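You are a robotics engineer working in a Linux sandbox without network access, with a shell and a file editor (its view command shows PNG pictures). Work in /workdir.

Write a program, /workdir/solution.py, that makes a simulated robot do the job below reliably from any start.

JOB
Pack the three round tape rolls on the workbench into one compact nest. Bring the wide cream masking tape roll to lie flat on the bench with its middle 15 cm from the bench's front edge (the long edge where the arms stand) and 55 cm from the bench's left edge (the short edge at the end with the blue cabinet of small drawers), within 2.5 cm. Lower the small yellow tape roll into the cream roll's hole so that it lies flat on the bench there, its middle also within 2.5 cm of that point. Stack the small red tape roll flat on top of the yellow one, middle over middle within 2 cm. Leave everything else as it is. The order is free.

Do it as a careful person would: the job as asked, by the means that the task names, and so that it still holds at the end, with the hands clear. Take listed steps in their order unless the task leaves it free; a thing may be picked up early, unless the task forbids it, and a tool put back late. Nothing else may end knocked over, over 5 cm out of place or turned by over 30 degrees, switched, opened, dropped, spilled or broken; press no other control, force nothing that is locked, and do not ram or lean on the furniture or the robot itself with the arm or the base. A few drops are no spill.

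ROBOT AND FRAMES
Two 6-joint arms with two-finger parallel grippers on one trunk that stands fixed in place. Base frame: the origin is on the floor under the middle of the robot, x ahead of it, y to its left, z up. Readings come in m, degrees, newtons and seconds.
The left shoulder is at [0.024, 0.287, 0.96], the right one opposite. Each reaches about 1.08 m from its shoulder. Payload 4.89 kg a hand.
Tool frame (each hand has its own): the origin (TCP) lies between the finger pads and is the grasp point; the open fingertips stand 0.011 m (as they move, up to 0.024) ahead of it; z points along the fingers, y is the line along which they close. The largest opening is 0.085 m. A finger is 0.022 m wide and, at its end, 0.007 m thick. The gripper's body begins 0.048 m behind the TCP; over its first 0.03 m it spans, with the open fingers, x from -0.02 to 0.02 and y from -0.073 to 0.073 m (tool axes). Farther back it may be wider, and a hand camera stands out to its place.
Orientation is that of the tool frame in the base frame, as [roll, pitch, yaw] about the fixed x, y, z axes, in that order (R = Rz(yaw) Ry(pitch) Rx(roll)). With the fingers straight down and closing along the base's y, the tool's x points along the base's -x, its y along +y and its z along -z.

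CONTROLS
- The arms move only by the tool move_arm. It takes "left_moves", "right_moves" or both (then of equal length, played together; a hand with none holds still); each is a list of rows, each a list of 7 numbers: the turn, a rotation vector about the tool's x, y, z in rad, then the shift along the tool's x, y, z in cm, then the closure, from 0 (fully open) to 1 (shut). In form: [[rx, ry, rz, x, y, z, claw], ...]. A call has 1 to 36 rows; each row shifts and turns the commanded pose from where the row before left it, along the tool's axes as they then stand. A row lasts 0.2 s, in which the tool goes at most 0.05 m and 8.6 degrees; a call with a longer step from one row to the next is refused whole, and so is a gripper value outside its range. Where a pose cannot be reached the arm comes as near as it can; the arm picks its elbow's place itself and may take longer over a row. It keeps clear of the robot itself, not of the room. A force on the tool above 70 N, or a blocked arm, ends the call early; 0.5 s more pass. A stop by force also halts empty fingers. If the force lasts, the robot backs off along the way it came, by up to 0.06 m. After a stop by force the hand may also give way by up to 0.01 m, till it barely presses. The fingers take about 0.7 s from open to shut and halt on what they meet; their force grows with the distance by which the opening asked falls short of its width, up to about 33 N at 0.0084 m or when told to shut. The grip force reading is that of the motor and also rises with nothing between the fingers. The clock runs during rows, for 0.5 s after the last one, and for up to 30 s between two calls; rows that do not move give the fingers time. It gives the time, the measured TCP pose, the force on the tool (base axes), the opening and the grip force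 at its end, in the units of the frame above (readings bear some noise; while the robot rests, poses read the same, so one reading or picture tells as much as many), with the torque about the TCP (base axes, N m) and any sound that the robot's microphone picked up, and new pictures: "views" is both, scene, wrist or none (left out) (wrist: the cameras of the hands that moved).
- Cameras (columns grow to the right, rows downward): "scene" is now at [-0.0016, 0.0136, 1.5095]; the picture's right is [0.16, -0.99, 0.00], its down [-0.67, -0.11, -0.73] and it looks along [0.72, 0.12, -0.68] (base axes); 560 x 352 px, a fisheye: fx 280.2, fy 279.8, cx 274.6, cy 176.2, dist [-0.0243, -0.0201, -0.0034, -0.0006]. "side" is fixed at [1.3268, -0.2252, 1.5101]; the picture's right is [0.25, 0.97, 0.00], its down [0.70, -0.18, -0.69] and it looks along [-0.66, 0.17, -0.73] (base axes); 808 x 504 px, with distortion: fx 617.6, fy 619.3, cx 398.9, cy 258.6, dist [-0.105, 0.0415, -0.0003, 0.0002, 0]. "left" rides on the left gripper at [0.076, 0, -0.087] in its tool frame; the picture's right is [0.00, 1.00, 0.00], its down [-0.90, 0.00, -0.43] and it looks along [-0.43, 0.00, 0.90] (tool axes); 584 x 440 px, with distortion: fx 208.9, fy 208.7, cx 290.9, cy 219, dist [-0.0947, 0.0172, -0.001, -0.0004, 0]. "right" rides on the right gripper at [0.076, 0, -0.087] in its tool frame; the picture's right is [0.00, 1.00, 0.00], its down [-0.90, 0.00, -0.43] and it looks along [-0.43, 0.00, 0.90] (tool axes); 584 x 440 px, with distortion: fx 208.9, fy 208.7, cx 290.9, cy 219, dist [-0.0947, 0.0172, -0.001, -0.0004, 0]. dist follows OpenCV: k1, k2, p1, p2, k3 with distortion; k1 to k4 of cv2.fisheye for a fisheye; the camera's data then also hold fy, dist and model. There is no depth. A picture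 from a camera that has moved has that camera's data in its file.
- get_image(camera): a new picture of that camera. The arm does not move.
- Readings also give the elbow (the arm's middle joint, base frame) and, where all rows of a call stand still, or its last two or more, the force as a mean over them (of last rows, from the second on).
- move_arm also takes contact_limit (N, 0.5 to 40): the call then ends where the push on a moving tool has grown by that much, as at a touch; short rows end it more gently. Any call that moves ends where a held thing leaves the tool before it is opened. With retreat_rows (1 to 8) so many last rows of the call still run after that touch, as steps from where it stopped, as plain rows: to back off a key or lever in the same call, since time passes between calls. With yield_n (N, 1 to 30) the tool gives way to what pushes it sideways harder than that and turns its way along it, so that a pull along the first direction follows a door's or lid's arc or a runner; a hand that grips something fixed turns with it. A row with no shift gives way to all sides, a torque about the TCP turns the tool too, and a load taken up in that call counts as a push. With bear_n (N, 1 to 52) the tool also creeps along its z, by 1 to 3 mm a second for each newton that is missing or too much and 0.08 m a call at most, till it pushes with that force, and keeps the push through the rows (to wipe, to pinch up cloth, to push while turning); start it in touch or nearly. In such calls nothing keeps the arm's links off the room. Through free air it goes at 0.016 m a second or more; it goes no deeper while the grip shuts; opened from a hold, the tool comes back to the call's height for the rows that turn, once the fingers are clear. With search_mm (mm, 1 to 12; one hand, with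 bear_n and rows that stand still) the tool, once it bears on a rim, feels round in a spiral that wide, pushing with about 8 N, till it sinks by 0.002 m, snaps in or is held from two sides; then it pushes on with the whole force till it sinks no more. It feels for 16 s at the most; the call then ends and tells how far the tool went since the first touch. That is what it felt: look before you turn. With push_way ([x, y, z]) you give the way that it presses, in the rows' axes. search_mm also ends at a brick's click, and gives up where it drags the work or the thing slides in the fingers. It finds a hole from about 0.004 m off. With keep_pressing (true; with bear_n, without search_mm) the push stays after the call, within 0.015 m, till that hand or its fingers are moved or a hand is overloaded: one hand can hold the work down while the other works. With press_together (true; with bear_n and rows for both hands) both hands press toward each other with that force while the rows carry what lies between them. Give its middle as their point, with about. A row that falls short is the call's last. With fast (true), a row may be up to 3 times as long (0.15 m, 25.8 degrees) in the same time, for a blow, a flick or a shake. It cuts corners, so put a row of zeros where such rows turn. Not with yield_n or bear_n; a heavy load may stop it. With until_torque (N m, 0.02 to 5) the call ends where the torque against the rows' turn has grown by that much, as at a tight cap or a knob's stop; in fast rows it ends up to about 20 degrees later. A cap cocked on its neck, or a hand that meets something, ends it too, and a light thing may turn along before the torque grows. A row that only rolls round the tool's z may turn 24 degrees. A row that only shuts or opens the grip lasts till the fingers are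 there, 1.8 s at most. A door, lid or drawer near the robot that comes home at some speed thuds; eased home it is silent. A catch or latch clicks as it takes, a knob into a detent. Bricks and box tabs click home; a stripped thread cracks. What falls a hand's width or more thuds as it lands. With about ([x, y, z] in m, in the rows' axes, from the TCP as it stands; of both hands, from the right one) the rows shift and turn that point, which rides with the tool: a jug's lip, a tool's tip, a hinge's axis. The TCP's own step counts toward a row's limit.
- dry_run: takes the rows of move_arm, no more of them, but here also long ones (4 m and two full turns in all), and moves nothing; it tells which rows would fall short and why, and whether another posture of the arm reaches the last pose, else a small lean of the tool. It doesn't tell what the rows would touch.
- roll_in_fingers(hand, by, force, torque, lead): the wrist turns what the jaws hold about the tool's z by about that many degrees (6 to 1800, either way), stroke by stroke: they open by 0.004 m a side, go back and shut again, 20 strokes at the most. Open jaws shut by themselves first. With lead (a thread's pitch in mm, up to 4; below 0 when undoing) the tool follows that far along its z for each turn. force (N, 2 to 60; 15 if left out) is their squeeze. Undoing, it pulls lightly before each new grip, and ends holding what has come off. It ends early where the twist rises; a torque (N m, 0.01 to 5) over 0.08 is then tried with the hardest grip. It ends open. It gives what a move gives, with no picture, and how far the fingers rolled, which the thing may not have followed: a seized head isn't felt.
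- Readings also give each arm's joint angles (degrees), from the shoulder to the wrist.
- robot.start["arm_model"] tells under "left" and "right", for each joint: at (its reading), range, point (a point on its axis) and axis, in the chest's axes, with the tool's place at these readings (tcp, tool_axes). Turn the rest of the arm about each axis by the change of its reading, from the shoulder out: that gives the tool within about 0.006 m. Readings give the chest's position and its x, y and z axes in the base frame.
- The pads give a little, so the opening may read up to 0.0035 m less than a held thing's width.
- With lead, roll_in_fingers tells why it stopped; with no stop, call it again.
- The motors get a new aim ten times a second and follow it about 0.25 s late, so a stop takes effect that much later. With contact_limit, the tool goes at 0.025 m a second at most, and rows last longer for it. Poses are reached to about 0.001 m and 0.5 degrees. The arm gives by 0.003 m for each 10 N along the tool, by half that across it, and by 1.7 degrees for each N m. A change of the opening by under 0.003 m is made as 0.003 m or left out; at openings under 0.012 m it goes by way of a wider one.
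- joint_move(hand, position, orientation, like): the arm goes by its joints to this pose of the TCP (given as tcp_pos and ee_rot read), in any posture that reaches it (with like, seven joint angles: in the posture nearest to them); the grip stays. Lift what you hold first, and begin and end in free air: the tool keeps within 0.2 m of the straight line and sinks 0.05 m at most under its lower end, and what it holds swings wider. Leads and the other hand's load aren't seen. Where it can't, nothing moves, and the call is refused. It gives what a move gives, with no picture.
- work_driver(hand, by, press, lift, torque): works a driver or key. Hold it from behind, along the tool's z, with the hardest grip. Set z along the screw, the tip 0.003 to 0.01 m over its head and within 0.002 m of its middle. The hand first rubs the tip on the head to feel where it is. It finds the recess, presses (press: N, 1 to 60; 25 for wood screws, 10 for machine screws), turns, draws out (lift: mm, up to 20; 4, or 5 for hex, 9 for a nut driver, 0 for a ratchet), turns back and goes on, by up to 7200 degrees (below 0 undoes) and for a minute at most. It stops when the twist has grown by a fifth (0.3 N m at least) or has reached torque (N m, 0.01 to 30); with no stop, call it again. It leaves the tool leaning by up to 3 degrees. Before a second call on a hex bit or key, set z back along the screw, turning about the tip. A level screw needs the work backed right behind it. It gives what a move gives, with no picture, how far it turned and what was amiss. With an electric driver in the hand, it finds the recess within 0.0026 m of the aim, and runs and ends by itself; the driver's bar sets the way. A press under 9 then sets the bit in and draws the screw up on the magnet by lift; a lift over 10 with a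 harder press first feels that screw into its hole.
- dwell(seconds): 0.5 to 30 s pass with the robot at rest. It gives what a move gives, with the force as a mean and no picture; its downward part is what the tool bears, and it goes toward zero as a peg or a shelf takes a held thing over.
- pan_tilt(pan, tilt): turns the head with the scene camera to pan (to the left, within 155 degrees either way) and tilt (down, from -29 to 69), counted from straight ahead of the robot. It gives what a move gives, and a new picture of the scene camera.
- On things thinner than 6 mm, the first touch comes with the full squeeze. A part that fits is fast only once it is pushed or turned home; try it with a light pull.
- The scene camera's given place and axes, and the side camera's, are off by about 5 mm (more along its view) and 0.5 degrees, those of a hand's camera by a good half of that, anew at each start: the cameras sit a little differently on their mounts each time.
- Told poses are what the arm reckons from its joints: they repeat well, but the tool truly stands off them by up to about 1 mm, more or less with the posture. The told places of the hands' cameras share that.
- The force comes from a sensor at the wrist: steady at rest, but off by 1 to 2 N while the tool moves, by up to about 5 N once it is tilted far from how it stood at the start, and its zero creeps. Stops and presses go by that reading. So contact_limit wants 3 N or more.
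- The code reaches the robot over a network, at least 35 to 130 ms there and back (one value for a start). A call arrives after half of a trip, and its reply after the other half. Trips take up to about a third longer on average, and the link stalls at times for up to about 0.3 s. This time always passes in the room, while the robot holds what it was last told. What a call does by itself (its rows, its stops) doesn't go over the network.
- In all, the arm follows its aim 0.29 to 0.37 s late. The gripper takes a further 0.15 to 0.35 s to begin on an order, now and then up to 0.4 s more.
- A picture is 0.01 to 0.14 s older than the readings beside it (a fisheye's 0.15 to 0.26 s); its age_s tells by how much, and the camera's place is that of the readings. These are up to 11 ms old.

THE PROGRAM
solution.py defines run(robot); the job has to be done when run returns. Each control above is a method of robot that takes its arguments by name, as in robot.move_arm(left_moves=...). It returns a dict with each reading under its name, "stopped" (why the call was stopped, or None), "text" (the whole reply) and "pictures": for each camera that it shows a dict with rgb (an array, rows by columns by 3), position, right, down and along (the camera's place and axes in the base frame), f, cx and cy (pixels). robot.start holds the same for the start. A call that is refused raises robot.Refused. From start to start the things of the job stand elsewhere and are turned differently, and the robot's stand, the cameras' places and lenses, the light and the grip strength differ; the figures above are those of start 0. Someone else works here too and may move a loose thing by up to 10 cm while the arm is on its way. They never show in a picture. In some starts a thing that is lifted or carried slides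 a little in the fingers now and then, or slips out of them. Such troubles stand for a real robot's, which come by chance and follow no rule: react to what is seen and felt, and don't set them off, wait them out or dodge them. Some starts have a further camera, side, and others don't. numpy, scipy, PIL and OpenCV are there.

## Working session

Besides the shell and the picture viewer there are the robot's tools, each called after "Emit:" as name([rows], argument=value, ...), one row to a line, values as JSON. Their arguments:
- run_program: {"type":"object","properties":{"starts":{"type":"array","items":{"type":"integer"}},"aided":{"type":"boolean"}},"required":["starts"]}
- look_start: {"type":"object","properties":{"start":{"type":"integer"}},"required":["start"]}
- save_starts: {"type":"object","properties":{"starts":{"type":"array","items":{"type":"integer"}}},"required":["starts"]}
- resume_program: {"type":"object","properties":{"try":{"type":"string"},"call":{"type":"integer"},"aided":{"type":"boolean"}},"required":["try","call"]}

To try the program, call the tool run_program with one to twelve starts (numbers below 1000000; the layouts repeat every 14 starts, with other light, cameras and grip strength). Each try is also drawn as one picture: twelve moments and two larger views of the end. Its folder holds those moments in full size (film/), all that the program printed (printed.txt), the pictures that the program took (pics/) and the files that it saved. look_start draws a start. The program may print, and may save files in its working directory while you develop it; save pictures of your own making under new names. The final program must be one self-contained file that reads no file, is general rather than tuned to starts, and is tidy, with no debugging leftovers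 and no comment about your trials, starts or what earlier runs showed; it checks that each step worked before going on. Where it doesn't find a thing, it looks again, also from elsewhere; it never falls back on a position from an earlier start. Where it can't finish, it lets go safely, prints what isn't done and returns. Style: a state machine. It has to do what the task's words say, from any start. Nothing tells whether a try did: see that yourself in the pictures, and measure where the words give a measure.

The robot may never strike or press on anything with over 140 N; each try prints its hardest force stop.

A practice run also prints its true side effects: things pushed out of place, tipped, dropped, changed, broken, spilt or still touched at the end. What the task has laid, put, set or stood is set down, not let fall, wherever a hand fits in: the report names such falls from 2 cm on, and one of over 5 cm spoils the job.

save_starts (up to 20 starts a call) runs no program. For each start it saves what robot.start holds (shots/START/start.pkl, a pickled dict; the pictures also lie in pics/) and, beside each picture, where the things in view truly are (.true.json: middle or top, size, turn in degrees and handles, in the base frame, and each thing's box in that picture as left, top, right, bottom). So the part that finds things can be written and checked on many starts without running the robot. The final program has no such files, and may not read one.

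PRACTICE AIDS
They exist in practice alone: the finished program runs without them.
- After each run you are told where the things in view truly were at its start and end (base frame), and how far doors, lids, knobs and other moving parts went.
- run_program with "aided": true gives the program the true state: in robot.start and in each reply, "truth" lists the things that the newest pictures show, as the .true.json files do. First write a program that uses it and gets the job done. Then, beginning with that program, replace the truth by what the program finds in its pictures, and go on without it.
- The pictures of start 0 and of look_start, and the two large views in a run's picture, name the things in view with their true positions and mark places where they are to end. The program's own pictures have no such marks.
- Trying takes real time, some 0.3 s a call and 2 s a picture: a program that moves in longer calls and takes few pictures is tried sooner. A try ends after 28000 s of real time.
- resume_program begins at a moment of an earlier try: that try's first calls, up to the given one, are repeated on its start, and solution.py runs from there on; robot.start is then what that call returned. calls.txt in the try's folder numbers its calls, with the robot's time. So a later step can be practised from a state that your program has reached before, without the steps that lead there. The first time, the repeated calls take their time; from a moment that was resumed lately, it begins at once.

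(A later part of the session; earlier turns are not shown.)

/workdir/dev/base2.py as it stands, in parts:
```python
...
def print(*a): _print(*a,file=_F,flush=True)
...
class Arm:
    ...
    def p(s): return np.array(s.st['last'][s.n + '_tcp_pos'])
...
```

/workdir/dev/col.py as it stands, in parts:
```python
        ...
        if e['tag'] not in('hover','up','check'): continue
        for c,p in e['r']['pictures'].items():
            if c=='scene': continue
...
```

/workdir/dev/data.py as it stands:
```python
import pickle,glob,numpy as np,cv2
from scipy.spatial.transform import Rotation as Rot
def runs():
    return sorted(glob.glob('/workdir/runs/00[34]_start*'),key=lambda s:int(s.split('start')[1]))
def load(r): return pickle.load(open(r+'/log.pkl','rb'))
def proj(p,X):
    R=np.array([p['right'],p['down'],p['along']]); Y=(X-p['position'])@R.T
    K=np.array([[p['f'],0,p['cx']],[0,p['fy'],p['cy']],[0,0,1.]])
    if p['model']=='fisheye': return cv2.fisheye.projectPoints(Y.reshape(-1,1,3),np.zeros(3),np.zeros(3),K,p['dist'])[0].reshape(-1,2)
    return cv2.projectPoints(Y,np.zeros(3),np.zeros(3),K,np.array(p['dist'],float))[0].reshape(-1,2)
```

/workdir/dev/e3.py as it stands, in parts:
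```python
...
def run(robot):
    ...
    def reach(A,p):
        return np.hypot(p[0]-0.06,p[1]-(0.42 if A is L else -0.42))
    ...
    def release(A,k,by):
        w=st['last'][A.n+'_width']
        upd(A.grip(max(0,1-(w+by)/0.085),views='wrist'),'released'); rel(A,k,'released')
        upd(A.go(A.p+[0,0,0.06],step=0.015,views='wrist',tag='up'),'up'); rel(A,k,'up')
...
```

```bash
cd /workdir/dev; cat > vis0.py <<'E'
import numpy as np, cv2
from dataclasses import dataclass, replace
from scipy.spatial.transform import Rotation
from scipy.ndimage import map_coordinates
UP=np.array([0,0,1.])
def unit(v): return v/np.linalg.norm(v,axis=-1,keepdims=True)
SIZES={'cream':(0.056,0.0405,0.038,0.025),'yellow':(0.031,0.0185,0.016,0.019),'red':(0.031,0.0185,0.016,0.019)}
class Cam:
    def __init__(s,p):
        s.p=p; s.pos=np.array(p['position']); s.axes=Rotation.from_matrix(np.array([p['right'],p['down'],p['along']]).T)
        s.im=cv2.GaussianBlur(p['rgb'].astype(np.float32),(0,0),0.7)
    def project(s,X):
        Y=s.axes.inv().apply(X-s.pos); x,y=Y[:,0]/Y[:,2],Y[:,1]/Y[:,2]; k1,k2,p1,p2,k3=s.p['dist']; r=x*x+y*y
        g=1+r*(k1+r*(k2+r*k3))
        return np.c_[(x*g+2*p1*x*y+p2*(r+2*x*x))*s.p['f']+s.p['cx'],(y*g+p1*(r+2*y*y)+2*p2*x*y)*s.p['fy']+s.p['cy']]
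    def maps(s):
        R,G,B=(s.im+8).transpose(2,0,1)
        a,b=np.log(R/G),np.log(G/B); w=(a>0.05)&(a<0.3)&(b>0.13)&(b<0.4)&(G>60)
        ka,kb=np.exp(np.median(a[w])),np.exp(np.median(b[w]))
        return {'red':(R-ka*G)/(R+15)/0.6,'yellow':(G-kb*B)/(G+15)/0.6,'cream':np.log(s.im.min(2)+8)/0.35,'finger':-R/100}
def edges(m,px,nrm,span):
    t=np.arange(-span,span+0.01,0.5); P=px[:,None]+nrm[:,None]*t[None,:,None]
    v=map_coordinates(m,[P[...,1],P[...,0]],order=1,mode='nearest')
    d=v[:,:-4]-v[:,4:]; t=t[2:-2]
    i=np.clip(np.argmax(d,1),1,len(t)-2); k=np.arange(len(i))
    a,b,c=d[k,i-1],d[k,i],d[k,i+1]
    return t[i]+0.5*np.clip(0.5*(a-c)/np.minimum(a-2*b+c,-1e-6),-1,1),b
def ring_outline(kind,c,eye,Ro,Rc,H):
    a=np.linspace(0,2*np.pi,72,endpoint=False); U=np.c_[np.cos(a),np.sin(a),0*a]; T=np.c_[-np.sin(a),np.cos(a),0*a]
    near=(U@(eye-c))>Ro
    if kind=='cream': near&=False
    outer=c+U*Ro+np.where(near,-H/2,H/2)[:,None]*UP
    inner=c+U*Rc+UP*H/2
    return np.r_[outer,inner],np.r_[T,-T]
def normals(cam,X,T):
    px=cam.project(X); t=unit(cam.project(X+T*1e-4)-px); return px,np.c_[-t[:,1],t[:,0]]
E
cat > bundle.py <<'E'
from data import *
from vis0 import *
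from scipy.optimize import least_squares
import pickle
res={}
for r in runs():
    L=load(r)
    for hand in('left','right'):
        obs=[]
        for e in L:
            if e['tag'] not in('hover','low','check','up') or hand not in e['r']['pictures']: continue
            cam=Cam(e['r']['pictures'][hand]); cam.m=cam.maps()
            for t in e['truth']:
                if 'tape' not in t['name']: continue
                c=np.array(t['centre']); k='cream' if 'mask' in t['name'] else min(('red','yellow'),key=lambda k:np.linalg.norm(e['pos'][k]-c))
                if k!='cream' and np.linalg.norm((c-e['pos']['cream'])[:2])<0.02: continue
                c[2]=0.78+SIZES[k][3]/2
                q=cam.project(c[None])[0]
                if 80<q[0]<500 and 50<q[1]<250: obs.append((cam,k,c))
        x=np.zeros(6+6)
        def model(x,o,X0=None):
            cam,k,c=o; Ro,Rc,_,H=SIZES[k]; j=6+2*['cream','yellow','red'].index(k)
            c2=Cam.__new__(Cam); c2.p=cam.p; c2.pos=cam.pos+cam.axes.apply(x[:3]); c2.axes=cam.axes*Rotation.from_rotvec(x[3:6])
            X,T=ring_outline(k,c,cam.pos,Ro+x[j],Rc+x[j+1],H); return c2,X,T
        for span in(9,6,4,3):
            M=[]
            for o in obs:
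                c2,X,T=model(x,o); px,n=normals(c2,X,T); off,s=edges(o[0].m[o[1]],px,n,span)
                ok=(s>0.25)&(px[:,1]<238)&(px[:,1]>8)&(px[:,0]>8)&(px[:,0]<575); M.append((px+n*off[:,None],n,ok))
            def f(x):
                out=[]
                for o,(q,n,ok) in zip(obs,M):
                    c2,X,T=model(x,o); out.append((((c2.project(X)-q)*n).sum(1))[ok])
                return np.concatenate(out+[x[:3]/0.003,x[3:6]/0.003,x[6:]/0.002])
            s=least_squares(f,x,loss='cauchy',f_scale=1,x_scale=1e-3); x=s.x
        res[r,hand]=x
        print(r[-7:],hand[0],len(obs),(x[:3]*1e3).round(1),np.degrees(x[3:6]).round(2),(x[6:]*1e3).round(1),np.median(abs(s.fun)).round(2))
pickle.dump(res,open('bundle.pkl','wb'))
E
time python3 bundle.py
```

```text
_start0 l 12 [-5.9  1.8 -4.8] [-0.33  0.85  0.11] [ 0.5 -2.6  0.4  1.8 -1.3  1.5] 0.3
_start0 r 7 [-0.9  1.1 -0.9] [-0.33  0.02  0.11] [ 0.  -0.  -0.1  1.8 -0.3  2.1] 0.21
_start1 l 13 [ 2.   1.3 -0.6] [0.1  0.18 0.03] [ 0.2 -2.9 -0.1  1.7 -0.4  1.9] 0.31
_start1 r 8 [ 1.7 -2.1  0.3] [ 0.03 -0.51 -0.05] [-0.  -0.  -0.1  1.7 -0.2  1.9] 0.15
_start2 l 12 [ 3.8 -1.   3.2] [ 0.96 -0.25  0.28] [-0.3 -3.3 -0.1  1.7 -0.4  2. ] 0.31
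_start2 r 9 [0.2 0.3 6.2] [0.69 0.09 0.35] [-0.   0.  -0.9  1.3 -1.   1.6] 0.21
_start3 l 13 [-3.3  3.8  3.2] [-0.58  0.44  0.11] [ 0.6 -2.5  0.3  1.8  0.4  2.4] 0.43
_start3 r 6 [-1.3  0.4  1.9] [0.07 0.19 0.05] [ 0.  -0.   0.3  2.   0.   2.3] 0.22
_start4 l 11 [1.5 2.9 0.6] [-0.02 -0.63  1.3 ] [ 0.8 -2.4  0.3  1.8  0.3  2.4] 0.34
_start4 r 6 [-3.1  1.4 -0. ] [0.03 0.19 0.06] [-0.   0.  -0.6  1.5 -0.7  1.8] 0.2
_start5 l 12 [-3.  -3.8 -5.9] [-0.81  0.5  -0.3 ] [ 1.2 -2.   0.3  1.9  0.1  2.2] 0.46
_start5 r 8 [-1.7  1.9 -4.1] [ 0.04 -0.05  0.17] [-0.  -0.   0.1  2.  -0.1  2.3] 0.21
_start6 l 13 [ 0.5 -0.5 -1.5] [0.45 0.04 0.  ] [ 0.  -3.1 -0.   1.9 -0.9  1.8] 0.39
_start6 r 6 [ 1.6 -1.3 -2.1] [0.32 0.26 0.02] [ 0.  -0.  -0.   1.9 -0.3  2. ] 0.24
_start9 l 11 [0.7 0.8 1.7] [0.78 0.14 0.54] [-0.9 -3.6 -1.   1.2 -0.8  1.7] 0.4
_start9 r 8 [ 1.3 -0.5 -0.6] [0.14 0.06 0.09] [-0.   0.  -0.1  1.7 -0.2  2. ] 0.15
start10 l 12 [-3.1 -0.4 -1.6] [ 0.54  0.88 -0.34] [ 0.1 -3.3 -0.1  1.9 -1.2  1.5] 0.45
start10 r 8 [-1.1  2.  -3.3] [-0.08 -0.03 -0.36] [-0.   0.   0.2  1.9 -0.2  2. ] 0.21
start12 l 11 [ 0.5 -2.8 -2.6] [ 0.09  0.36 -0.68] [ 0.9 -2.4  0.4  2.  -0.1  2. ] 0.29
start12 r 7 [3.3 1.8 3.3] [-0.19  0.25  0.11] [ 0.   0.  -0.2  1.8 -0.3  2. ] 0.13
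start13 l 11 [-0.4  4.7 -1. ] [ 0.03  0.74 -1.16] [ 0.4 -3.   0.1  2.  -0.6  2.1] 0.41
start13 r 7 [ 4.3 -0.1  2.5] [ 0.31 -0.08  0.18] [-0.   0.   0.1  1.9 -0.3  2.1] 0.17
real	0m18.986s
user	0m24.077s
sys	0m0.435s
```

```bash
cd /workdir/dev; python3 - <<'E'
from data import *
from vis0 import *
from PIL import Image
rows=[]
for r,tag,n in ((runs()[2],'hover',0),(runs()[3],'hover',0),(runs()[9],'check',1),(runs()[10],'carried',2)):
    L=load(r); e=[e for e in L if e['tag']==tag][n]; cam=Cam(e['r']['pictures']['left']); m=cam.maps()
    R,G,B=(cam.im+8).transpose(2,0,1)
    a,b=np.log(R/G),np.log(G/B); w=(a>0.05)&(a<0.3)&(b>0.13)&(b<0.4)&(G>60)
    k=np.exp(np.median((a+b)[w]))
    c=(B-R/k)/(B+15)/0.2
    c2=(B-R/k)/np.median(B[w])/0.3
    g=lambda v:np.repeat(np.clip(v*200+30,0,255).astype(np.uint8)[...,None],3,2)
    rows.append(np.hstack([x[100:310,130:400] for x in(cam.p['rgb'],g(c),g(c2),g(m['yellow']),g(m['red']))]))
Image.fromarray(np.vstack(rows)).save('../pics/a.png')
E
```

```text
(no output)
```

View /workdir/pics/a.png

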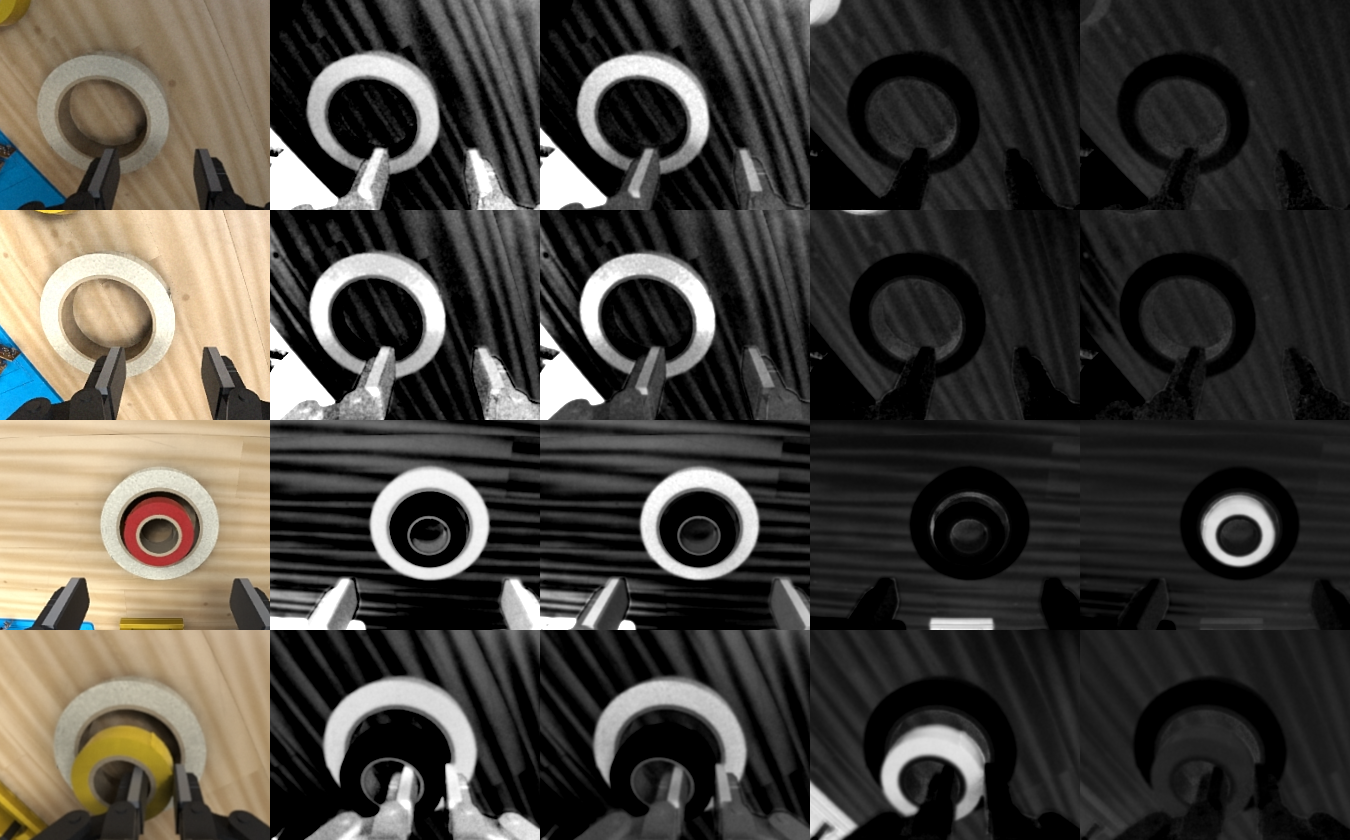

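```bash
cd /workdir/dev; cat > p1_vision.py <<'E'
"""Nest three tape rolls on the workbench: cream at the goal, yellow in its hole, red on yellow.

The hand cameras find the bench's corner and the rolls. One roll is moved at a time, and what to
do next is always decided from new pictures. A roll that the hand at the goal cannot take is first
set down on a free spot that both hands reach. Units are metres and degrees, in the base frame.
"""
from dataclasses import dataclass, replace

import cv2
import numpy as np
from scipy.ndimage import map_coordinates
from scipy.spatial.transform import Rotation

UP = np.array([0.0, 0.0, 1.0])

# The job.
FROM_FRONT_EDGE = 0.15
FROM_LEFT_EDGE = 0.55
USUAL_BENCH_HEIGHT = 0.78       # a first guess; the program measures the height

# The gripper.
MAX_OPENING = 0.085
FINGER_HALF_WIDTH = 0.011
FINGER_END_THICKNESS = 0.007
FINGER_THICKNESS = 0.011
FINGER_LENGTH = 0.035


# ---------------------------------------------------------------------------------------------
# Geometry
# ---------------------------------------------------------------------------------------------

def unit(vectors):
    return vectors / np.linalg.norm(vectors, axis=-1, keepdims=True)


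def apart(a, b):
    """Horizontal distance."""
    return np.linalg.norm((np.asarray(a) - b)[..., :2], axis=-1)


def heading(degrees):
    angle = np.radians(degrees)
    return np.stack([np.cos(angle), np.sin(angle), np.zeros_like(angle)], axis=-1)


def angle_between(a, b):
    return np.degrees(np.arctan2(np.linalg.norm(np.cross(a, b)), a @ b))


def turn_between(a, b):
    """The shortest turn that takes direction a to direction b."""
    return Rotation.align_vectors([b], [a])[0]


def fingertip_reach(opening):
    """How far the fingertips stand ahead of the TCP: they swing on an arc as they close."""
    return np.sqrt(0.0572 ** 2 - (opening / 2 - 0.006) ** 2) - 0.0329


@dataclass(frozen=True)
class Pose:
    position: np.ndarray
    rotation: Rotation

    def to_base(self, points):
        return self.rotation.apply(points) + self.position

    def to_local(self, points):
        return self.rotation.apply(points - self.position, inverse=True)

    def axis(self, index):
        return self.rotation.as_matrix()[:, index]

    def moved(self, shift):
        return Pose(self.position + shift, self.rotation)

    def then(self, local):
        return Pose(self.to_base(local.position), self.rotation * local.rotation)

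    def inverse(self):
        return Pose(self.to_local(np.zeros(3)), self.rotation.inv())


@dataclass(frozen=True)
class Kind:
    """A tape roll's radii (outside, outside of the cardboard core, hole) and its height."""
    name: str
    outer: float
    core: float
    hole: float
    height: float


CREAM = Kind("cream", 0.056, 0.0408, 0.038, 0.025)
YELLOW = Kind("yellow", 0.031, 0.0204, 0.0175, 0.019)
RED = Kind("red", 0.031, 0.0204, 0.0175, 0.019)
KINDS = (RED, YELLOW, CREAM)


@dataclass(frozen=True)
class Roll:
    kind: Kind
    centre: np.ndarray
    axis: np.ndarray

    @property
    def tilt(self):
        return angle_between(self.axis * np.copysign(1, self.axis[2]), UP)

    @property
    def half_span(self):
        tilt = np.radians(self.tilt)
        return self.kind.height / 2 * np.cos(tilt) + self.kind.outer * np.sin(tilt)

    @property
    def bottom(self):
        return self.centre[2] - self.half_span

    @property
    def top(self):
        return self.centre[2] + self.half_span

    def carried(self, motion):
        return Roll(self.kind, motion.to_base(self.centre), motion.rotation.apply(self.axis))

    def distance(self, points):
        """From each point to the roll's material; negative inside it."""
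        offsets = points - self.centre
        along = offsets @ self.axis
        radius = np.linalg.norm(offsets - along[..., None] * self.axis, axis=-1)
        across = np.maximum(radius - self.kind.outer, self.kind.hole - radius)
        along = np.abs(along) - self.kind.height / 2
        outside = np.hypot(np.maximum(across, 0), np.maximum(along, 0))
        return outside + np.minimum(np.maximum(across, along), 0)

    def outline(self, eye):
        """Points on the border of the coloured tape as seen from eye, with the border's direction."""
        kind = self.kind
        face = self.axis * np.copysign(1, self.axis @ (eye - self.centre))
        spokes = turn_between(UP, face).apply(heading(np.arange(0, 360, 5.0)))
        tangents = np.cross(face, spokes)
        lift = face * kind.height / 2
        wall_seen = spokes @ (eye - self.centre) > kind.outer
        rim = self.centre + spokes * kind.outer + np.where(wall_seen[:, None], -lift, lift)
        # The cream roll's wall blends into the wood, so its foot gives no border.
        sharp = ~wall_seen if kind is CREAM else np.ones(len(rim), bool)
        return (np.vstack([rim[sharp], self.centre + spokes * kind.core + lift]),
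                np.vstack([tangents[sharp], -tangents]))


# ---------------------------------------------------------------------------------------------
# Vision
# ---------------------------------------------------------------------------------------------

class View:
    """A hand camera's picture, with maps of how much each pixel looks like wood or like a roll."""

    def __init__(self, picture, tool, opening, mount_error):
        self.picture, self.tool, self.opening = picture, tool, opening
        axes = np.column_stack([picture["right"], picture["down"], picture["along"]])
        told = Pose(np.array(picture["position"], float), Rotation.from_matrix(axes))
        self.camera = told.then(mount_error)

        rgb = cv2.GaussianBlur(picture["rgb"].astype(np.float32), (0, 0), 0.8) + 8
        red, green, blue = rgb.transpose(2, 0, 1)
        reddish, yellowish = np.log(red / green), np.log(green / blue)
        warmth = reddish + yellowish
        warm = (green > 50) & (np.abs(reddish - 0.15) < 0.2) & (np.abs(yellowish - 0.22) < 0.25)
        if not warm.any():
            warm[:] = True
        wood = warm & (np.abs(warmth - np.percentile(warmth[warm], 75, method="nearest")) < 0.1)
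        # Colours are taken relative to the wood, which cancels the light's and the camera's cast.
        wood_red, wood_yellow = np.median(reddish[wood]), np.median(yellowish[wood])
        pale = (blue - red * np.exp(-wood_red - wood_yellow)) / (blue + 15) / 0.2
        self.likeness = {
            RED: np.clip((red - green * np.exp(wood_red)) / (red + 15) / 0.6, 0, 1.2),
            YELLOW: np.clip((green - blue * np.exp(wood_yellow)) / (green + 15) / 0.6, 0, 1.2),
            CREAM: np.clip(pale, 0, 1.2) * (pale < 2.2),
        }
        self.darkness = -red / np.median(red[wood])
        warmer = cv2.GaussianBlur(warmth, (0, 0), 1.2) - wood_red - wood_yellow
        self.wood = ((warmer > -0.14) & (warmer < 0.3) & (np.abs(reddish - wood_red) < 0.15)
                     & (green > 0.25 * np.median(green[wood]))).astype(np.float32)

    def project(self, points):
        x, y, depth = self.camera.to_local(points).T
        depth = np.maximum(depth, 1e-3)
        x, y = x / depth, y / depth
        lens = self.picture
        k1, k2, p1, p2, k3 = lens["dist"]
        r2 = x * x + y * y
        scale = 1 + r2 * (k1 + r2 * (k2 + r2 * k3))
        column = lens["cx"] + lens["f"] * (x * scale + 2 * p1 * x * y + p2 * (r2 + 2 * x * x))
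        row = lens["cy"] + lens["fy"] * (y * scale + 2 * p2 * x * y + p1 * (r2 + 2 * y * y))
        return np.column_stack([column, row])

    @staticmethod
    def sample(image, pixels):
        return map_coordinates(image, [pixels[..., 1], pixels[..., 0]], order=1, mode="nearest")

    def sees(self, points, rolls=()):
        """Which points lie in the picture, hidden neither by the gripper nor by these rolls."""
        pixels = self.project(points)
        seen = np.all((pixels > 3) & (pixels < np.array(self.wood.shape[::-1]) - 4), axis=1)

        eye = self.tool.to_local(self.camera.position)
        rays = self.tool.to_local(points) - eye
        tip, pad, margin = fingertip_reach(self.opening), self.opening / 2, 0.002
        for x in (FINGER_HALF_WIDTH + margin, 0, -FINGER_HALF_WIDTH):
            share = (x - eye[0]) / np.minimum(rays[:, 0], -1e-6)
            y, z = np.abs(eye[1] + share * rays[:, 1]), eye[2] + share * rays[:, 2]
            finger = (y > pad - margin) & (y < pad + FINGER_THICKNESS + margin) & (z < tip + margin)
            links = (y < 0.085) & (z < tip - FINGER_LENGTH + margin)
            seen &= ~((share < 1) & (finger | links))

        if rolls:
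            to_eye = unit(self.camera.position - points)
            ways = points[:, None] + to_eye[:, None] * np.arange(0.005, 0.09, 0.004)[:, None]
            for roll in rolls:
                seen &= roll.distance(ways).min(axis=1) > 0.001
        return seen

    def edges(self, image, points, tangents, span):
        """Across an outline, within span pixels: where the image falls most, and by how much."""
        pixels = self.project(points)
        along = unit(self.project(points + 1e-4 * tangents) - pixels)
        outward = np.column_stack([-along[:, 1], along[:, 0]])
        steps = np.arange(-span - 1.5, span + 1.6, 0.5)
        profiles = self.sample(image, pixels[:, None] + outward[:, None] * steps[:, None])
        falls = profiles[:, :-6] - profiles[:, 6:]
        best = np.clip(falls.argmax(axis=1), 1, falls.shape[1] - 2)
        before, peak, after = (falls[np.arange(len(best)), best + i] for i in (-1, 0, 1))
        fraction = np.clip((before - after) / np.minimum(before - 2 * peak + after, -1e-6), -2, 2)
        return pixels, outward, steps[best + 3] + fraction / 4, peak

    def align(self, image, outline, pivot, shift_spread, turn_spread, spans):
        """The rigid motion that lays an outline on the image's edges, and the share that fits.

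        outline(motion) gives the visible points and tangents of the moved model. The spreads say
        how far the model is expected to be off, in metres and in degrees about the pivot.
        """
        spreads = np.array([shift_spread] * 3 + [np.radians(turn_spread)] * 3 + [0.3])
        state = np.zeros(7)     # shift, turn, and how many pixels the blur fattens the shape

        def motion():
            turn = Rotation.from_rotvec(state[3:6])
            return Pose(pivot + state[:3] - turn.apply(pivot), turn)

        for span in spans:
            points, tangents = outline(motion())
            if len(points) < 30:
                return motion(), 0.0
            pixels, outward, offsets, contrast = self.edges(image, points, tangents, span)
            slopes = np.column_stack([((self.project(points + step) - pixels) * outward).sum(axis=1)
                                      for step in 1e-4 * np.eye(3)]) / 1e-4
            jacobian = np.column_stack([slopes, np.cross(points - pivot - state[:3], slopes),
                                        np.ones(len(points))])
            misses = offsets - state[6]
            step = np.zeros(7)
            for _ in range(3):
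                left = misses - jacobian @ step
                weights = (contrast > 0.2) / (1 + (5 * left / span) ** 2) / (0.3 * span) ** 2
                weighted = jacobian.T * weights
                step = np.linalg.solve(weighted @ jacobian + np.diag(spreads ** -2.0),
                                       weighted @ misses - state / spreads ** 2)
            state += step
        fitting = (contrast > 0.2) & (np.abs(misses - jacobian @ step) < 1.0)
        return motion(), fitting.mean()


def finger_outline(tool, opening):
    """The straight edges of both fingers that the hand camera sees against the background."""
    pad, tip, half = opening / 2, fingertip_reach(opening), FINGER_HALF_WIDTH
    edges = np.array(FINGER_EDGES)
    points, tangents = [], []
    for side in (1, -1):
        for start, end in (edges + [0, pad, tip]) * [1, side, 1]:
            points.append(np.linspace(start, end, 10))
            tangents.append(np.tile(unit(end - start) * side, (10, 1)))
    return tool.to_base(np.vstack(points)), tool.rotation.apply(np.vstack(tangents))


FINGER_EDGES = [[[0.011, 0.005, 0], [0.011, 0.0015, 0]],
                [[0.008, 0, 0], [-0.008, 0, 0]],
                [[-0.011, 0, -0.004], [-0.011, 0, -0.025]]]


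def measure_mount_error(view):
    """How the camera sits off the view's own idea of it, from where the fingers appear; or None."""
    points, tangents = finger_outline(view.tool, view.opening)
    motion, share = view.align(
        view.darkness, lambda moved: (moved.to_base(points), moved.rotation.apply(tangents)),
        view.camera.position, 0.004, 0.4, (14, 9, 6, 4, 2.5, 2.5))
    if share < 0.7:
        return None
    return view.camera.inverse().then(motion.inverse()).then(view.camera)


def fit_roll(view, guess, others):
    """The roll fitted to the picture from a guess of its pose, and a score from 0 to 1."""
    def outline(motion):
        points, tangents = guess.carried(motion).outline(view.camera.position)
        seen = view.sees(points, others)
        return points[seen], tangents[seen]

    image = view.likeness[guess.kind]
    scale = view.picture["f"] / np.linalg.norm(guess.centre - view.camera.position)
    spans = [max(2.5, round(scale * span)) for span in (0.012, 0.009, 0.006, 0.004, 0.002, 0, 0)]
    motion, share = view.align(image, outline, guess.centre, 0.03, 20, spans)
    return guess.carried(motion), share


def top_view_grid(middle, half_size, cell):
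    steps = np.arange(-half_size, half_size, cell)
    return np.stack(np.meshgrid(steps, steps, [0.0], indexing="ij"), axis=-1)[:, :, 0] + middle


def roll_guesses(view, kind, bench_height):
    """Flat rolls at the places where the picture, seen from above, shows most of a coloured ring."""
    cell = 0.004
    grid = top_view_grid([*view.tool.position[:2], bench_height + kind.height], 0.42, cell)
    points = grid.reshape(-1, 3)
    colour = view.sample(view.likeness[kind], view.project(points)) * view.sees(points)
    colour = np.minimum(colour, 1).reshape(grid.shape[:2]).astype(np.float32)
    size = int(kind.outer / cell) + 5
    radius = np.hypot(*np.mgrid[-size:size + 1, -size:size + 1]) * cell
    ring = (radius > kind.core) & (radius < kind.outer)
    hole = radius < 0.8 * kind.core
    around = (radius > kind.outer + cell) & (radius < size * cell)
    template = ring / ring.sum() - 0.4 * hole / hole.sum() - 0.6 * around / around.sum()
    response = cv2.filter2D(colour, -1, template.astype(np.float32))
    for _ in range(3):
        peak = np.unravel_index(response.argmax(), response.shape)
        if response[peak] < 0.15:
            return
        yield Roll(kind, grid[peak] - UP * kind.height / 2, UP)
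        response[apart(grid, grid[peak]) < 1.2 * kind.outer] = 0


def find_roll(view, kind, expected, others, bench_height):
    """The roll of this kind in the picture, or None: where expected, else flat, else tipped."""
    def guesses():
        if expected is not None:
            yield expected
        flat = list(roll_guesses(view, kind, bench_height))
        yield from flat
        for tilt in (30, 60, 88):
            for guess in flat[:2]:
                rise = unit(view.camera.position - guess.centre) * 0.012
                for way in heading(np.arange(0, 360, 45.0)):
                    axis = Rotation.from_rotvec(way * np.radians(tilt)).apply(UP)
                    yield Roll(kind, guess.centre + rise, axis)

    best, best_score = None, 0.65
    for guess in guesses():
        roll, score = fit_roll(view, guess, others)
        if 0.4 < score < 0.9:
            roll, score = fit_roll(view, roll, others)
        if score > best_score and -0.05 < roll.bottom - bench_height < 0.12:
            best, best_score = replace(roll, axis=roll.axis * np.copysign(1, roll.axis[2])), score
        if best_score > 0.85:
            break
    view.score = best_score
    return best


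@dataclass(frozen=True)
class Edge:
    """A straight edge of the bench: the points p with p @ inward == offset."""
    inward: np.ndarray
    offset: float

    def inside(self, points):
        return points @ self.inward - self.offset


def find_bench_edges(view, bench_height):
    """The bench's front edge and left edge in the picture; None for one that is not in view."""
    cell = 0.003
    grid = top_view_grid([*view.tool.position[:2], bench_height], 0.42, cell)
    points = grid.reshape(-1, 3)
    seen = view.sees(points).reshape(grid.shape[:2])
    wood = seen & (view.sample(view.wood, view.project(points)) > 0.5).reshape(seen.shape)
    wood = cv2.morphologyEx(wood.astype(np.uint8), cv2.MORPH_CLOSE, np.ones((5, 5)))
    wood = cv2.morphologyEx(wood, cv2.MORPH_OPEN, np.ones((5, 5)))
    count, labels, sizes, _ = cv2.connectedComponentsWithStats(wood)
    if count < 2:
        return None, None
    top = labels == 1 + sizes[1:, cv2.CC_STAT_AREA].argmax()
    open_view = cv2.erode(seen.astype(np.uint8), np.ones((7, 7)), borderValue=0) > 0

    def straight_border(border, directions):
        border = border[:, None] if border.ndim == 1 else border
        best, most = None, 0.1 / cell
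        for inward in directions:
            offsets = border @ inward
            near = np.abs(offsets[:, None] - offsets) < cell
            if near.size and near.sum(axis=1).max() > most:
                most = near.sum(axis=1).max()
                best = border[np.abs(offsets - offsets[near.sum(axis=1).argmax()]) < 2 * cell], inward
        return best

    columns = np.flatnonzero(top.any(axis=0))
    nearest = top.argmax(axis=0)[columns], columns
    found = straight_border(grid[nearest][open_view[nearest]], heading(np.arange(-25, 25.1, 0.5)))
    if found is None:
        return None, None
    border = found[0]
    slope = np.polyfit(border[:, 1], border[:, 0], 1)[0]
    inward = unit(np.array([1, -slope, 0]))
    front = Edge(inward, np.median(border @ inward) - cell / 2)

    rows = np.flatnonzero(top.any(axis=1))
    leftmost = rows, top.shape[1] - 1 - top[:, ::-1].argmax(axis=1)[rows]
    border = grid[leftmost][open_view[leftmost]]
    rightward = np.cross(inward, UP)
    found = straight_border(border[front.inside(border) < 0.25], [rightward])
    if found is None:
        return front, None
    return front, Edge(rightward, np.median(found[0] @ rightward) - cell / 2)
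E
cat > ev.py <<'E'
from data import *
from p1_vision import *
ID=Pose(np.zeros(3),Rotation.identity())
KN={k.name:k for k in KINDS}
def tool(r,h): return Pose(np.array(r[h+'_tcp_pos']),Rotation.from_euler('xyz',r[h+'_ee_rot'],degrees=True))
def mkview(r,h,me=ID): return View(r['pictures'][h],tool(r,h),r[h+'_width'],me)
def truths(e):
    out={}
    for t in e['truth']:
        if 'tape' not in t['name']: continue
        c=np.array(t['centre']); k='cream' if 'mask' in t['name'] else min(('red','yellow'),key=lambda k:np.linalg.norm(e['pos'][k]-c))
        if abs(c[2]-0.78-KN[k].height/2)<0.0007: c[2]=0.78+KN[k].height/2
        out[k]=(c,t['tilt'])
    return out
E
cat > cal.py <<'E'
# bundle on rings with the truth, then where the finger edges lie under that camera
from ev import *
import p1_vision as V
from scipy.optimize import least_squares
allres=[];cmp=[]
for r in runs():
    L=load(r)
    for hand in('left','right'):
        obs=[];opens=[]
        for e in L:
            if hand not in e['r']['pictures']: continue
            v=mkview(e['r'],hand); v.c0=v.camera
            if e['tag'] in('survey','corner','start','check','end') and v.opening>0.083: opens.append(v)
            if e['tag'] not in('hover','low','check','up','survey','gripped','released'): continue
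            T=truths(e); rolls={k:Roll(KN[k],c,UP) for k,(c,t) in T.items()}
            for k,roll in rolls.items():
                if np.linalg.norm(roll.centre-v.camera.position)>0.36: continue
                X,Tn=roll.outline(v.camera.position); ok=v.sees(X,[o for n,o in rolls.items() if n!=k])
                if ok.sum()>50: obs.append((v,roll,X[ok],Tn[ok],(np.linalg.norm((X-roll.centre)[ok,:2],axis=1)<roll.kind.core+1e-3),unit((X-roll.centre)[ok]*[1,1,0])))
        x=np.zeros(12)
        def model(x,o):
            v,roll,X,Tn,inner,U=o; j=6+2*KINDS.index(roll.kind)
            v.camera=v.c0.then(Pose(x[:3],Rotation.from_rotvec(x[3:6])))
            return X+U*np.where(inner,x[j+1],x[j])[:,None]
        for span in(9,6,4,3):
            M=[]
            for o in obs:
                X=model(x,o); px,n,off,s=o[0].edges(o[0].likeness[o[1].kind],X,o[3],span); M.append((px+n*off[:,None],n,s>0.25))
            def f(x):
                out=[]
                for o,(q,n,ok) in zip(obs,M):
                    X=model(x,o); out.append((((o[0].project(X)-q)*n).sum(1))[ok]*0.5)
                return np.concatenate(out+[x[:3]/0.003,x[3:6]/0.003,x[6:]/0.002])
            s=least_squares(f,x,loss='cauchy',f_scale=0.5,x_scale=1e-3); x=s.x
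        me=Pose(x[:3],Rotation.from_rotvec(x[3:6]))
        offs=[];d=[]
        for v in opens:
            v.camera=v.c0.then(me); P,T=finger_outline(v.tool,0.085); px,n,off,c=v.edges(v.darkness,P,T,5)
            offs.append(np.where(c>0.2,off,np.nan))
            v.camera=v.c0; m=measure_mount_error(v)
            if m is not None:
                q=v.c0.to_local(v.tool.to_base([0,0,0.05])); d.append(v.tool.rotation.apply(v.c0.rotation.apply(m.to_base(q)-me.to_base(q)),inverse=True))
        o=np.nanmedian(offs,0).reshape(6,10); allres.append((o,x)); cmp.append(np.median(d,0))
        print(r[-7:],hand[0],len(obs),(x[:3]*1e3).round(1),np.degrees(x[3:6]).round(1),(x[6:]*1e3).round(1),len(d),len(opens),(np.median(d,0)*1e3).round(1),(np.std(d,0)*1e3).round(1))
print(np.mean([o for o,x in allres],0).round(1)); print(np.mean([x for o,x in allres[::2]],0)[6:]*1e3); print(np.mean(cmp,0)*1e3,np.std(cmp,0)*1e3)
E
time python3 cal.py
```

```text
_start0 l 21 [-5.2  3.1 -3.9] [ 0.2  0.6 -0.2] [-0.7  0.1  0.1 -0.1  0.  -1. ] 4 6 [1.5 0.5 0.7] [0.1 0.1 0.2]
_start0 r 11 [-1.1  1.  -0.7] [-0.3  0.   0.1] [-0.3  0.1 -0.1 -0.   0.   0. ] 1 2 [2.4 0.3 0.9] [0. 0. 0.]
_start1 l 22 [ 2.3  0.7 -0.6] [-0.   0.1 -0.1] [-0.2  0.  -0.1 -0.1 -0.  -1.5] 1 6 [ 2.8 -0.2 -0.5] [0. 0. 0.]
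_start1 r 14 [ 1.6 -2.6  0.2] [-0.1 -0.5 -0.1] [-0.2  0.  -0.  -0.1  0.   0. ] 1 2 [ 2.7 -0.1 -0.5] [0. 0. 0.]
_start2 l 25 [ 3.3 -3.1  2.3] [ 0.4 -0.1  0.1] [ 0.1  0.1 -0.1 -0.2 -0.1 -2.6] 0 6 nan nan
_start2 r 15 [-0.  -0.8  2.4] [ 0.3  0.1 -0. ] [-0.3  0.1 -0.1 -0.1  0.   0. ] 0 2 nan nan
_start3 l 24 [-2.7  4.8  4. ] [-0.2  0.2  0.1] [ 0.5  0.4  0.3 -0.   0.3 -0.4] 2 6 [1.5 0.2 1.3] [0.1 0.2 0.2]
_start3 r 12 [-1.3  0.6  3.1] [0.2 0.2 0.4] [-0.3  0.2  0.1  0.1  0.   0. ] 0 2 nan nan
_start4 l 23 [-0.6  1.9  0.5] [-0.2  0.1  0. ] [ 0.7  0.5  0.1 -0.1  0.6 -1.4] 0 6 nan nan
_start4 r 14 [-2.6  1.1 -2.3] [-0.  -0.1  0.3] [-0.3  0.1 -0.1 -0.1  0.8 -1.7] 0 2 nan nan
_start5 l 23 [-1.4 -3.2 -4.2] [-0.4  0.1 -0.6] [ 0.4  0.4  0.2  0.1  0.3 -0.8] 2 6 [ 0.8 -0.2  2.5] [0.1 0.2 0.1]
_start5 r 13 [-1.6  1.9 -3.6] [ 0.  -0.1  0.1] [-0.1  0.3 -0.1  0.   0.   0. ] 2 2 [1.4 0.3 0.7] [0.1 0.  0. ]
_start6 l 26 [ 0.1 -1.3 -1.7] [ 0.2  0.1 -0. ] [-0.1  0.  -0.  -0.  -0.  -1.1] 1 6 [2.3 0.5 0. ] [0. 0. 0.]
_start6 r 12 [ 1.7 -2.  -2.1] [0.1 0.2 0.2] [-0.3  0.1  0.   0.   0.   0. ] 0 2 nan nan
_start9 l 23 [0.9 0.4 0.1] [0.7 0.  0.3] [-0.5 -0.2 -0.4 -0.4 -0.5 -1. ] 0 6 nan nan
_start9 r 17 [ 0.8 -1.  -1.4] [0.  0.2 0. ] [-0.1  0.1 -0.  -0.1  0.9 -1.3] 0 2 nan nan
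start10 l 23 [-2.3 -2.7 -1.7] [-0.   0.6 -0.6] [-0.1  0.1 -0.1  0.1 -0.  -2.2] 2 6 [ 2.1  0.4 -0.4] [0.1 0.1 0.1]
start10 r 14 [-1.1  1.9 -3.1] [-0.1 -0.1 -0.4] [-0.1  0.1  0.1  0.   0.   0. ] 1 2 [1.5 0.1 0.9] [0. 0. 0.]
start12 l 21 [ 0.5 -3.7 -1.2] [-0.1  0.4 -0.7] [ 0.3  0.2  0.3  0.1  0.3 -1.4] 0 6 nan nan
start12 r 14 [3.1 1.6 3. ] [-0.3  0.3  0.1] [-0.2  0.1 -0.1 -0.   0.   0. ] 0 2 nan nan
start13 l 24 [ 1.2  4.2 -0. ] [-0.1  0.2 -0.4] [-0.4  0.2  0.   0.2 -0.  -2.2] 1 6 [ 2.4 -0.6  0.6] [0. 0. 0.]
start13 r 14 [ 4.8 -0.6  2.9] [ 0.1 -0.3  0.1] [-0.3  0.2 -0.  -0.   1.1 -1.6] 0 2 nan nan
[[-3.5 -3.6 -3.7 -3.9 -3.9 -3.9 -3.8 -3.7 -3.7 -3.7]
 [-1.1 -0.6 -0.6 -0.6 -0.6 -0.6 -0.6 -0.5 -0.7 -0.9]
 [-0.7 -0.6 -0.6  nan  nan  nan  nan  nan  nan  nan]
 [-3.6 -3.8 -3.9 -4.  -4.  -4.  -4.  -3.9 -3.9 -3.9]
 [-0.9 -0.4 -0.3 -0.3 -0.3 -0.3 -0.3 -0.3 -0.3 -0.5]
 [-0.3 -0.2 -0.2 -0.2 -0.3 -0.3 -0.3 -0.2 -0.2 -0.3]]
[ 0.00637977  0.16798293  0.02806175 -0.02908857  0.07369406 -1.42781886]
numpy/_core/fromnumeric.py:3860: RuntimeWarning: Mean of empty slice.
  return _methods._mean(a, axis=axis, dtype=dtype,
numpy/_core/_methods.py:144: RuntimeWarning: invalid value encountered in scalar divide
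  ret = ret.dtype.type(ret / rcount)
numpy/_core/_methods.py:222: RuntimeWarning: Degrees of freedom <= 0 for slice
  ret = _var(a, axis=axis, dtype=dtype, out=out, ddof=ddof,
numpy/_core/_methods.py:180: RuntimeWarning: invalid value encountered in divide
  arrmean = um.true_divide(arrmean, div, out=arrmean,
numpy/_core/_methods.py:214: RuntimeWarning: invalid value encountered in scalar divide
  ret = ret.dtype.type(ret / rcount)
/workdir/dev/cal.py:43: RuntimeWarning: All-NaN slice encountered
  o=np.nanmedian(offs,0).reshape(6,10); allres.append((o,x)); cmp.append(np.median(d,0))
Traceback (most recent call last):
  File "/workdir/dev/cal.py", line 45, in <module>
    print(np.mean([o for o,x in allres],0).round(1)); print(np.mean([x for o,x in allres[::2]],0)[6:]*1e3); print(np.mean(cmp,0)*1e3,np.std(cmp,0)*1e3)
                                                                                                                  ~~~~~~~^^^^^^^
ValueError: setting an array element with a sequence. The requested array has an inhomogeneous shape after 1 dimensions. The detected shape was (22,) + inhomogeneous part.

real	0m19.605s
user	0m29.660s
sys	0m0.733s
```

```bash
cd /workdir/dev; python3 - <<'E'
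s=open('p1_vision.py').read()
s=s.replace("""[[[0.011, 0.005, 0], [0.011, 0.0015, 0]],
                [[0.008, 0, 0], [-0.008, 0, 0]],
                [[-0.011, 0, -0.004], [-0.011, 0, -0.025]]]""","""[[[0.0085, 0.0055, 0], [0.0085, 0.002, 0]],
                [[0.006, 0.0002, 0], [-0.006, 0.0002, 0]],
                [[-0.011, 0.0002, -0.004], [-0.011, 0.0002, -0.022]]]""").replace("0.056, 0.0408,","0.056, 0.0394,")
open('p1_vision.py','w').write(s)
E
sed -i 's/np.median(d,0))$/np.median(d,0) if d else np.full(3,np.nan))/; s/np.mean(cmp,0)/np.nanmean(cmp,0)/; s/np.std(cmp,0)/np.nanstd(cmp,0)/; s/np.mean(\[o for/np.nanmean([o for/' cal.py; python3 cal.py 2>&1 | sed 's/\[.*\] \[.*\] \[.*\] \([0-9] [0-9] \)/\1/'
```

```text
/workdir/dev/cal.py:43: RuntimeWarning: All-NaN slice encountered
  o=np.nanmedian(offs,0).reshape(6,10); allres.append((o,x)); cmp.append(np.median(d,0) if d else np.full(3,np.nan))
_start0 l 21 6 6 [-0.4  0.4  0.4] [0.2 0.2 0.2]
_start0 r 11 2 2 [0.3 0.1 0.5] [0.1 0.1 0. ]
_start1 l 22 6 6 [ 0.7 -0.2 -0.9] [0.2 0.1 0.1]
_start1 r 14 2 2 [ 0.9 -0.3 -0.7] [0.2 0.2 0. ]
_start2 l 25 6 6 [ 0.2 -0.2 -0.7] [0.2 0.1 0.3]
_start2 r 15 2 2 [ 0.6 -0.  -0.8] [0.1 0.2 0. ]
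_start3 l 24 6 6 [-0.6  0.1  0.8] [0.1 0.1 0.2]
_start3 r 12 2 2 [-0.  -0.7  0.7] [0.1 0.1 0. ]
_start4 l 23 6 6 [-1.  -0.2  2. ] [0.2 0.2 0.2]
_start4 r 14 2 2 [ 0.1 -0.5 -0.1] [0.1 0.  0.1]
_start5 l 23 6 6 [-1.2 -0.1  1.8] [0.2 0.1 0.2]
_start5 r 13 2 2 [-0.4  0.2  0. ] [0.2 0.1 0.1]
_start6 l 26 6 6 [ 0.5  0.4 -0.7] [0.2 0.1 0.2]
_start6 r 12 2 2 [-0.2 -0.1 -0.2] [0.2 0.2 0.1]
_start9 l 23 6 6 [ 1.5  0.1 -1.6] [0.2 0.1 0.2]
_start9 r 17 2 2 [ 0.7 -0.4  0.5] [0.1 0.1 0. ]
start10 l 23 6 6 [ 0.3  0.4 -0.9] [0.2 0.1 0.1]
start10 r 14 2 2 [ 0.  -0.2 -0.1] [0.2 0.  0. ]
start12 l 21 6 6 [-0.7 -0.2 -0.1] [0.2 0.1 0.2]
start12 r 14 2 2 [0.7 0.2 0. ] [0.1 0.3 0. ]
start13 l 23 6 6 [ 0.  -0.5 -0.1] [0.2 0.1 0.2]
start13 r 14 2 2 [-0.2 -0.5 -1.3] [0. 0. 0.]
[[ 0.1 -0.1 -0.3 -0.4 -0.4 -0.3 -0.2 -0.1 -0.1 -0.1]
 [-0.3 -0.3 -0.3 -0.3 -0.3 -0.3 -0.3 -0.2 -0.2 -0.2]
 [-0.4 -0.3 -0.3 -0.4 -0.3 -0.3 -0.3 -0.3 -0.1 -0.3]
 [ 0.  -0.1 -0.2 -0.4 -0.4 -0.4 -0.3 -0.3 -0.2 -0.2]
 [-0.1 -0.   0.  -0.  -0.  -0.  -0.  -0.  -0.   0. ]
 [-0.   0.1  0.1  0.1  0.1  0.   0.   0.1  0.1  0.1]]
[ 0.01236485  0.17101601  0.03125769 -0.0281242   0.0816134  -0.06933989]
[ 0.08821522 -0.10344007 -0.06588602] [0.64362575 0.29379637 0.88752406]
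```

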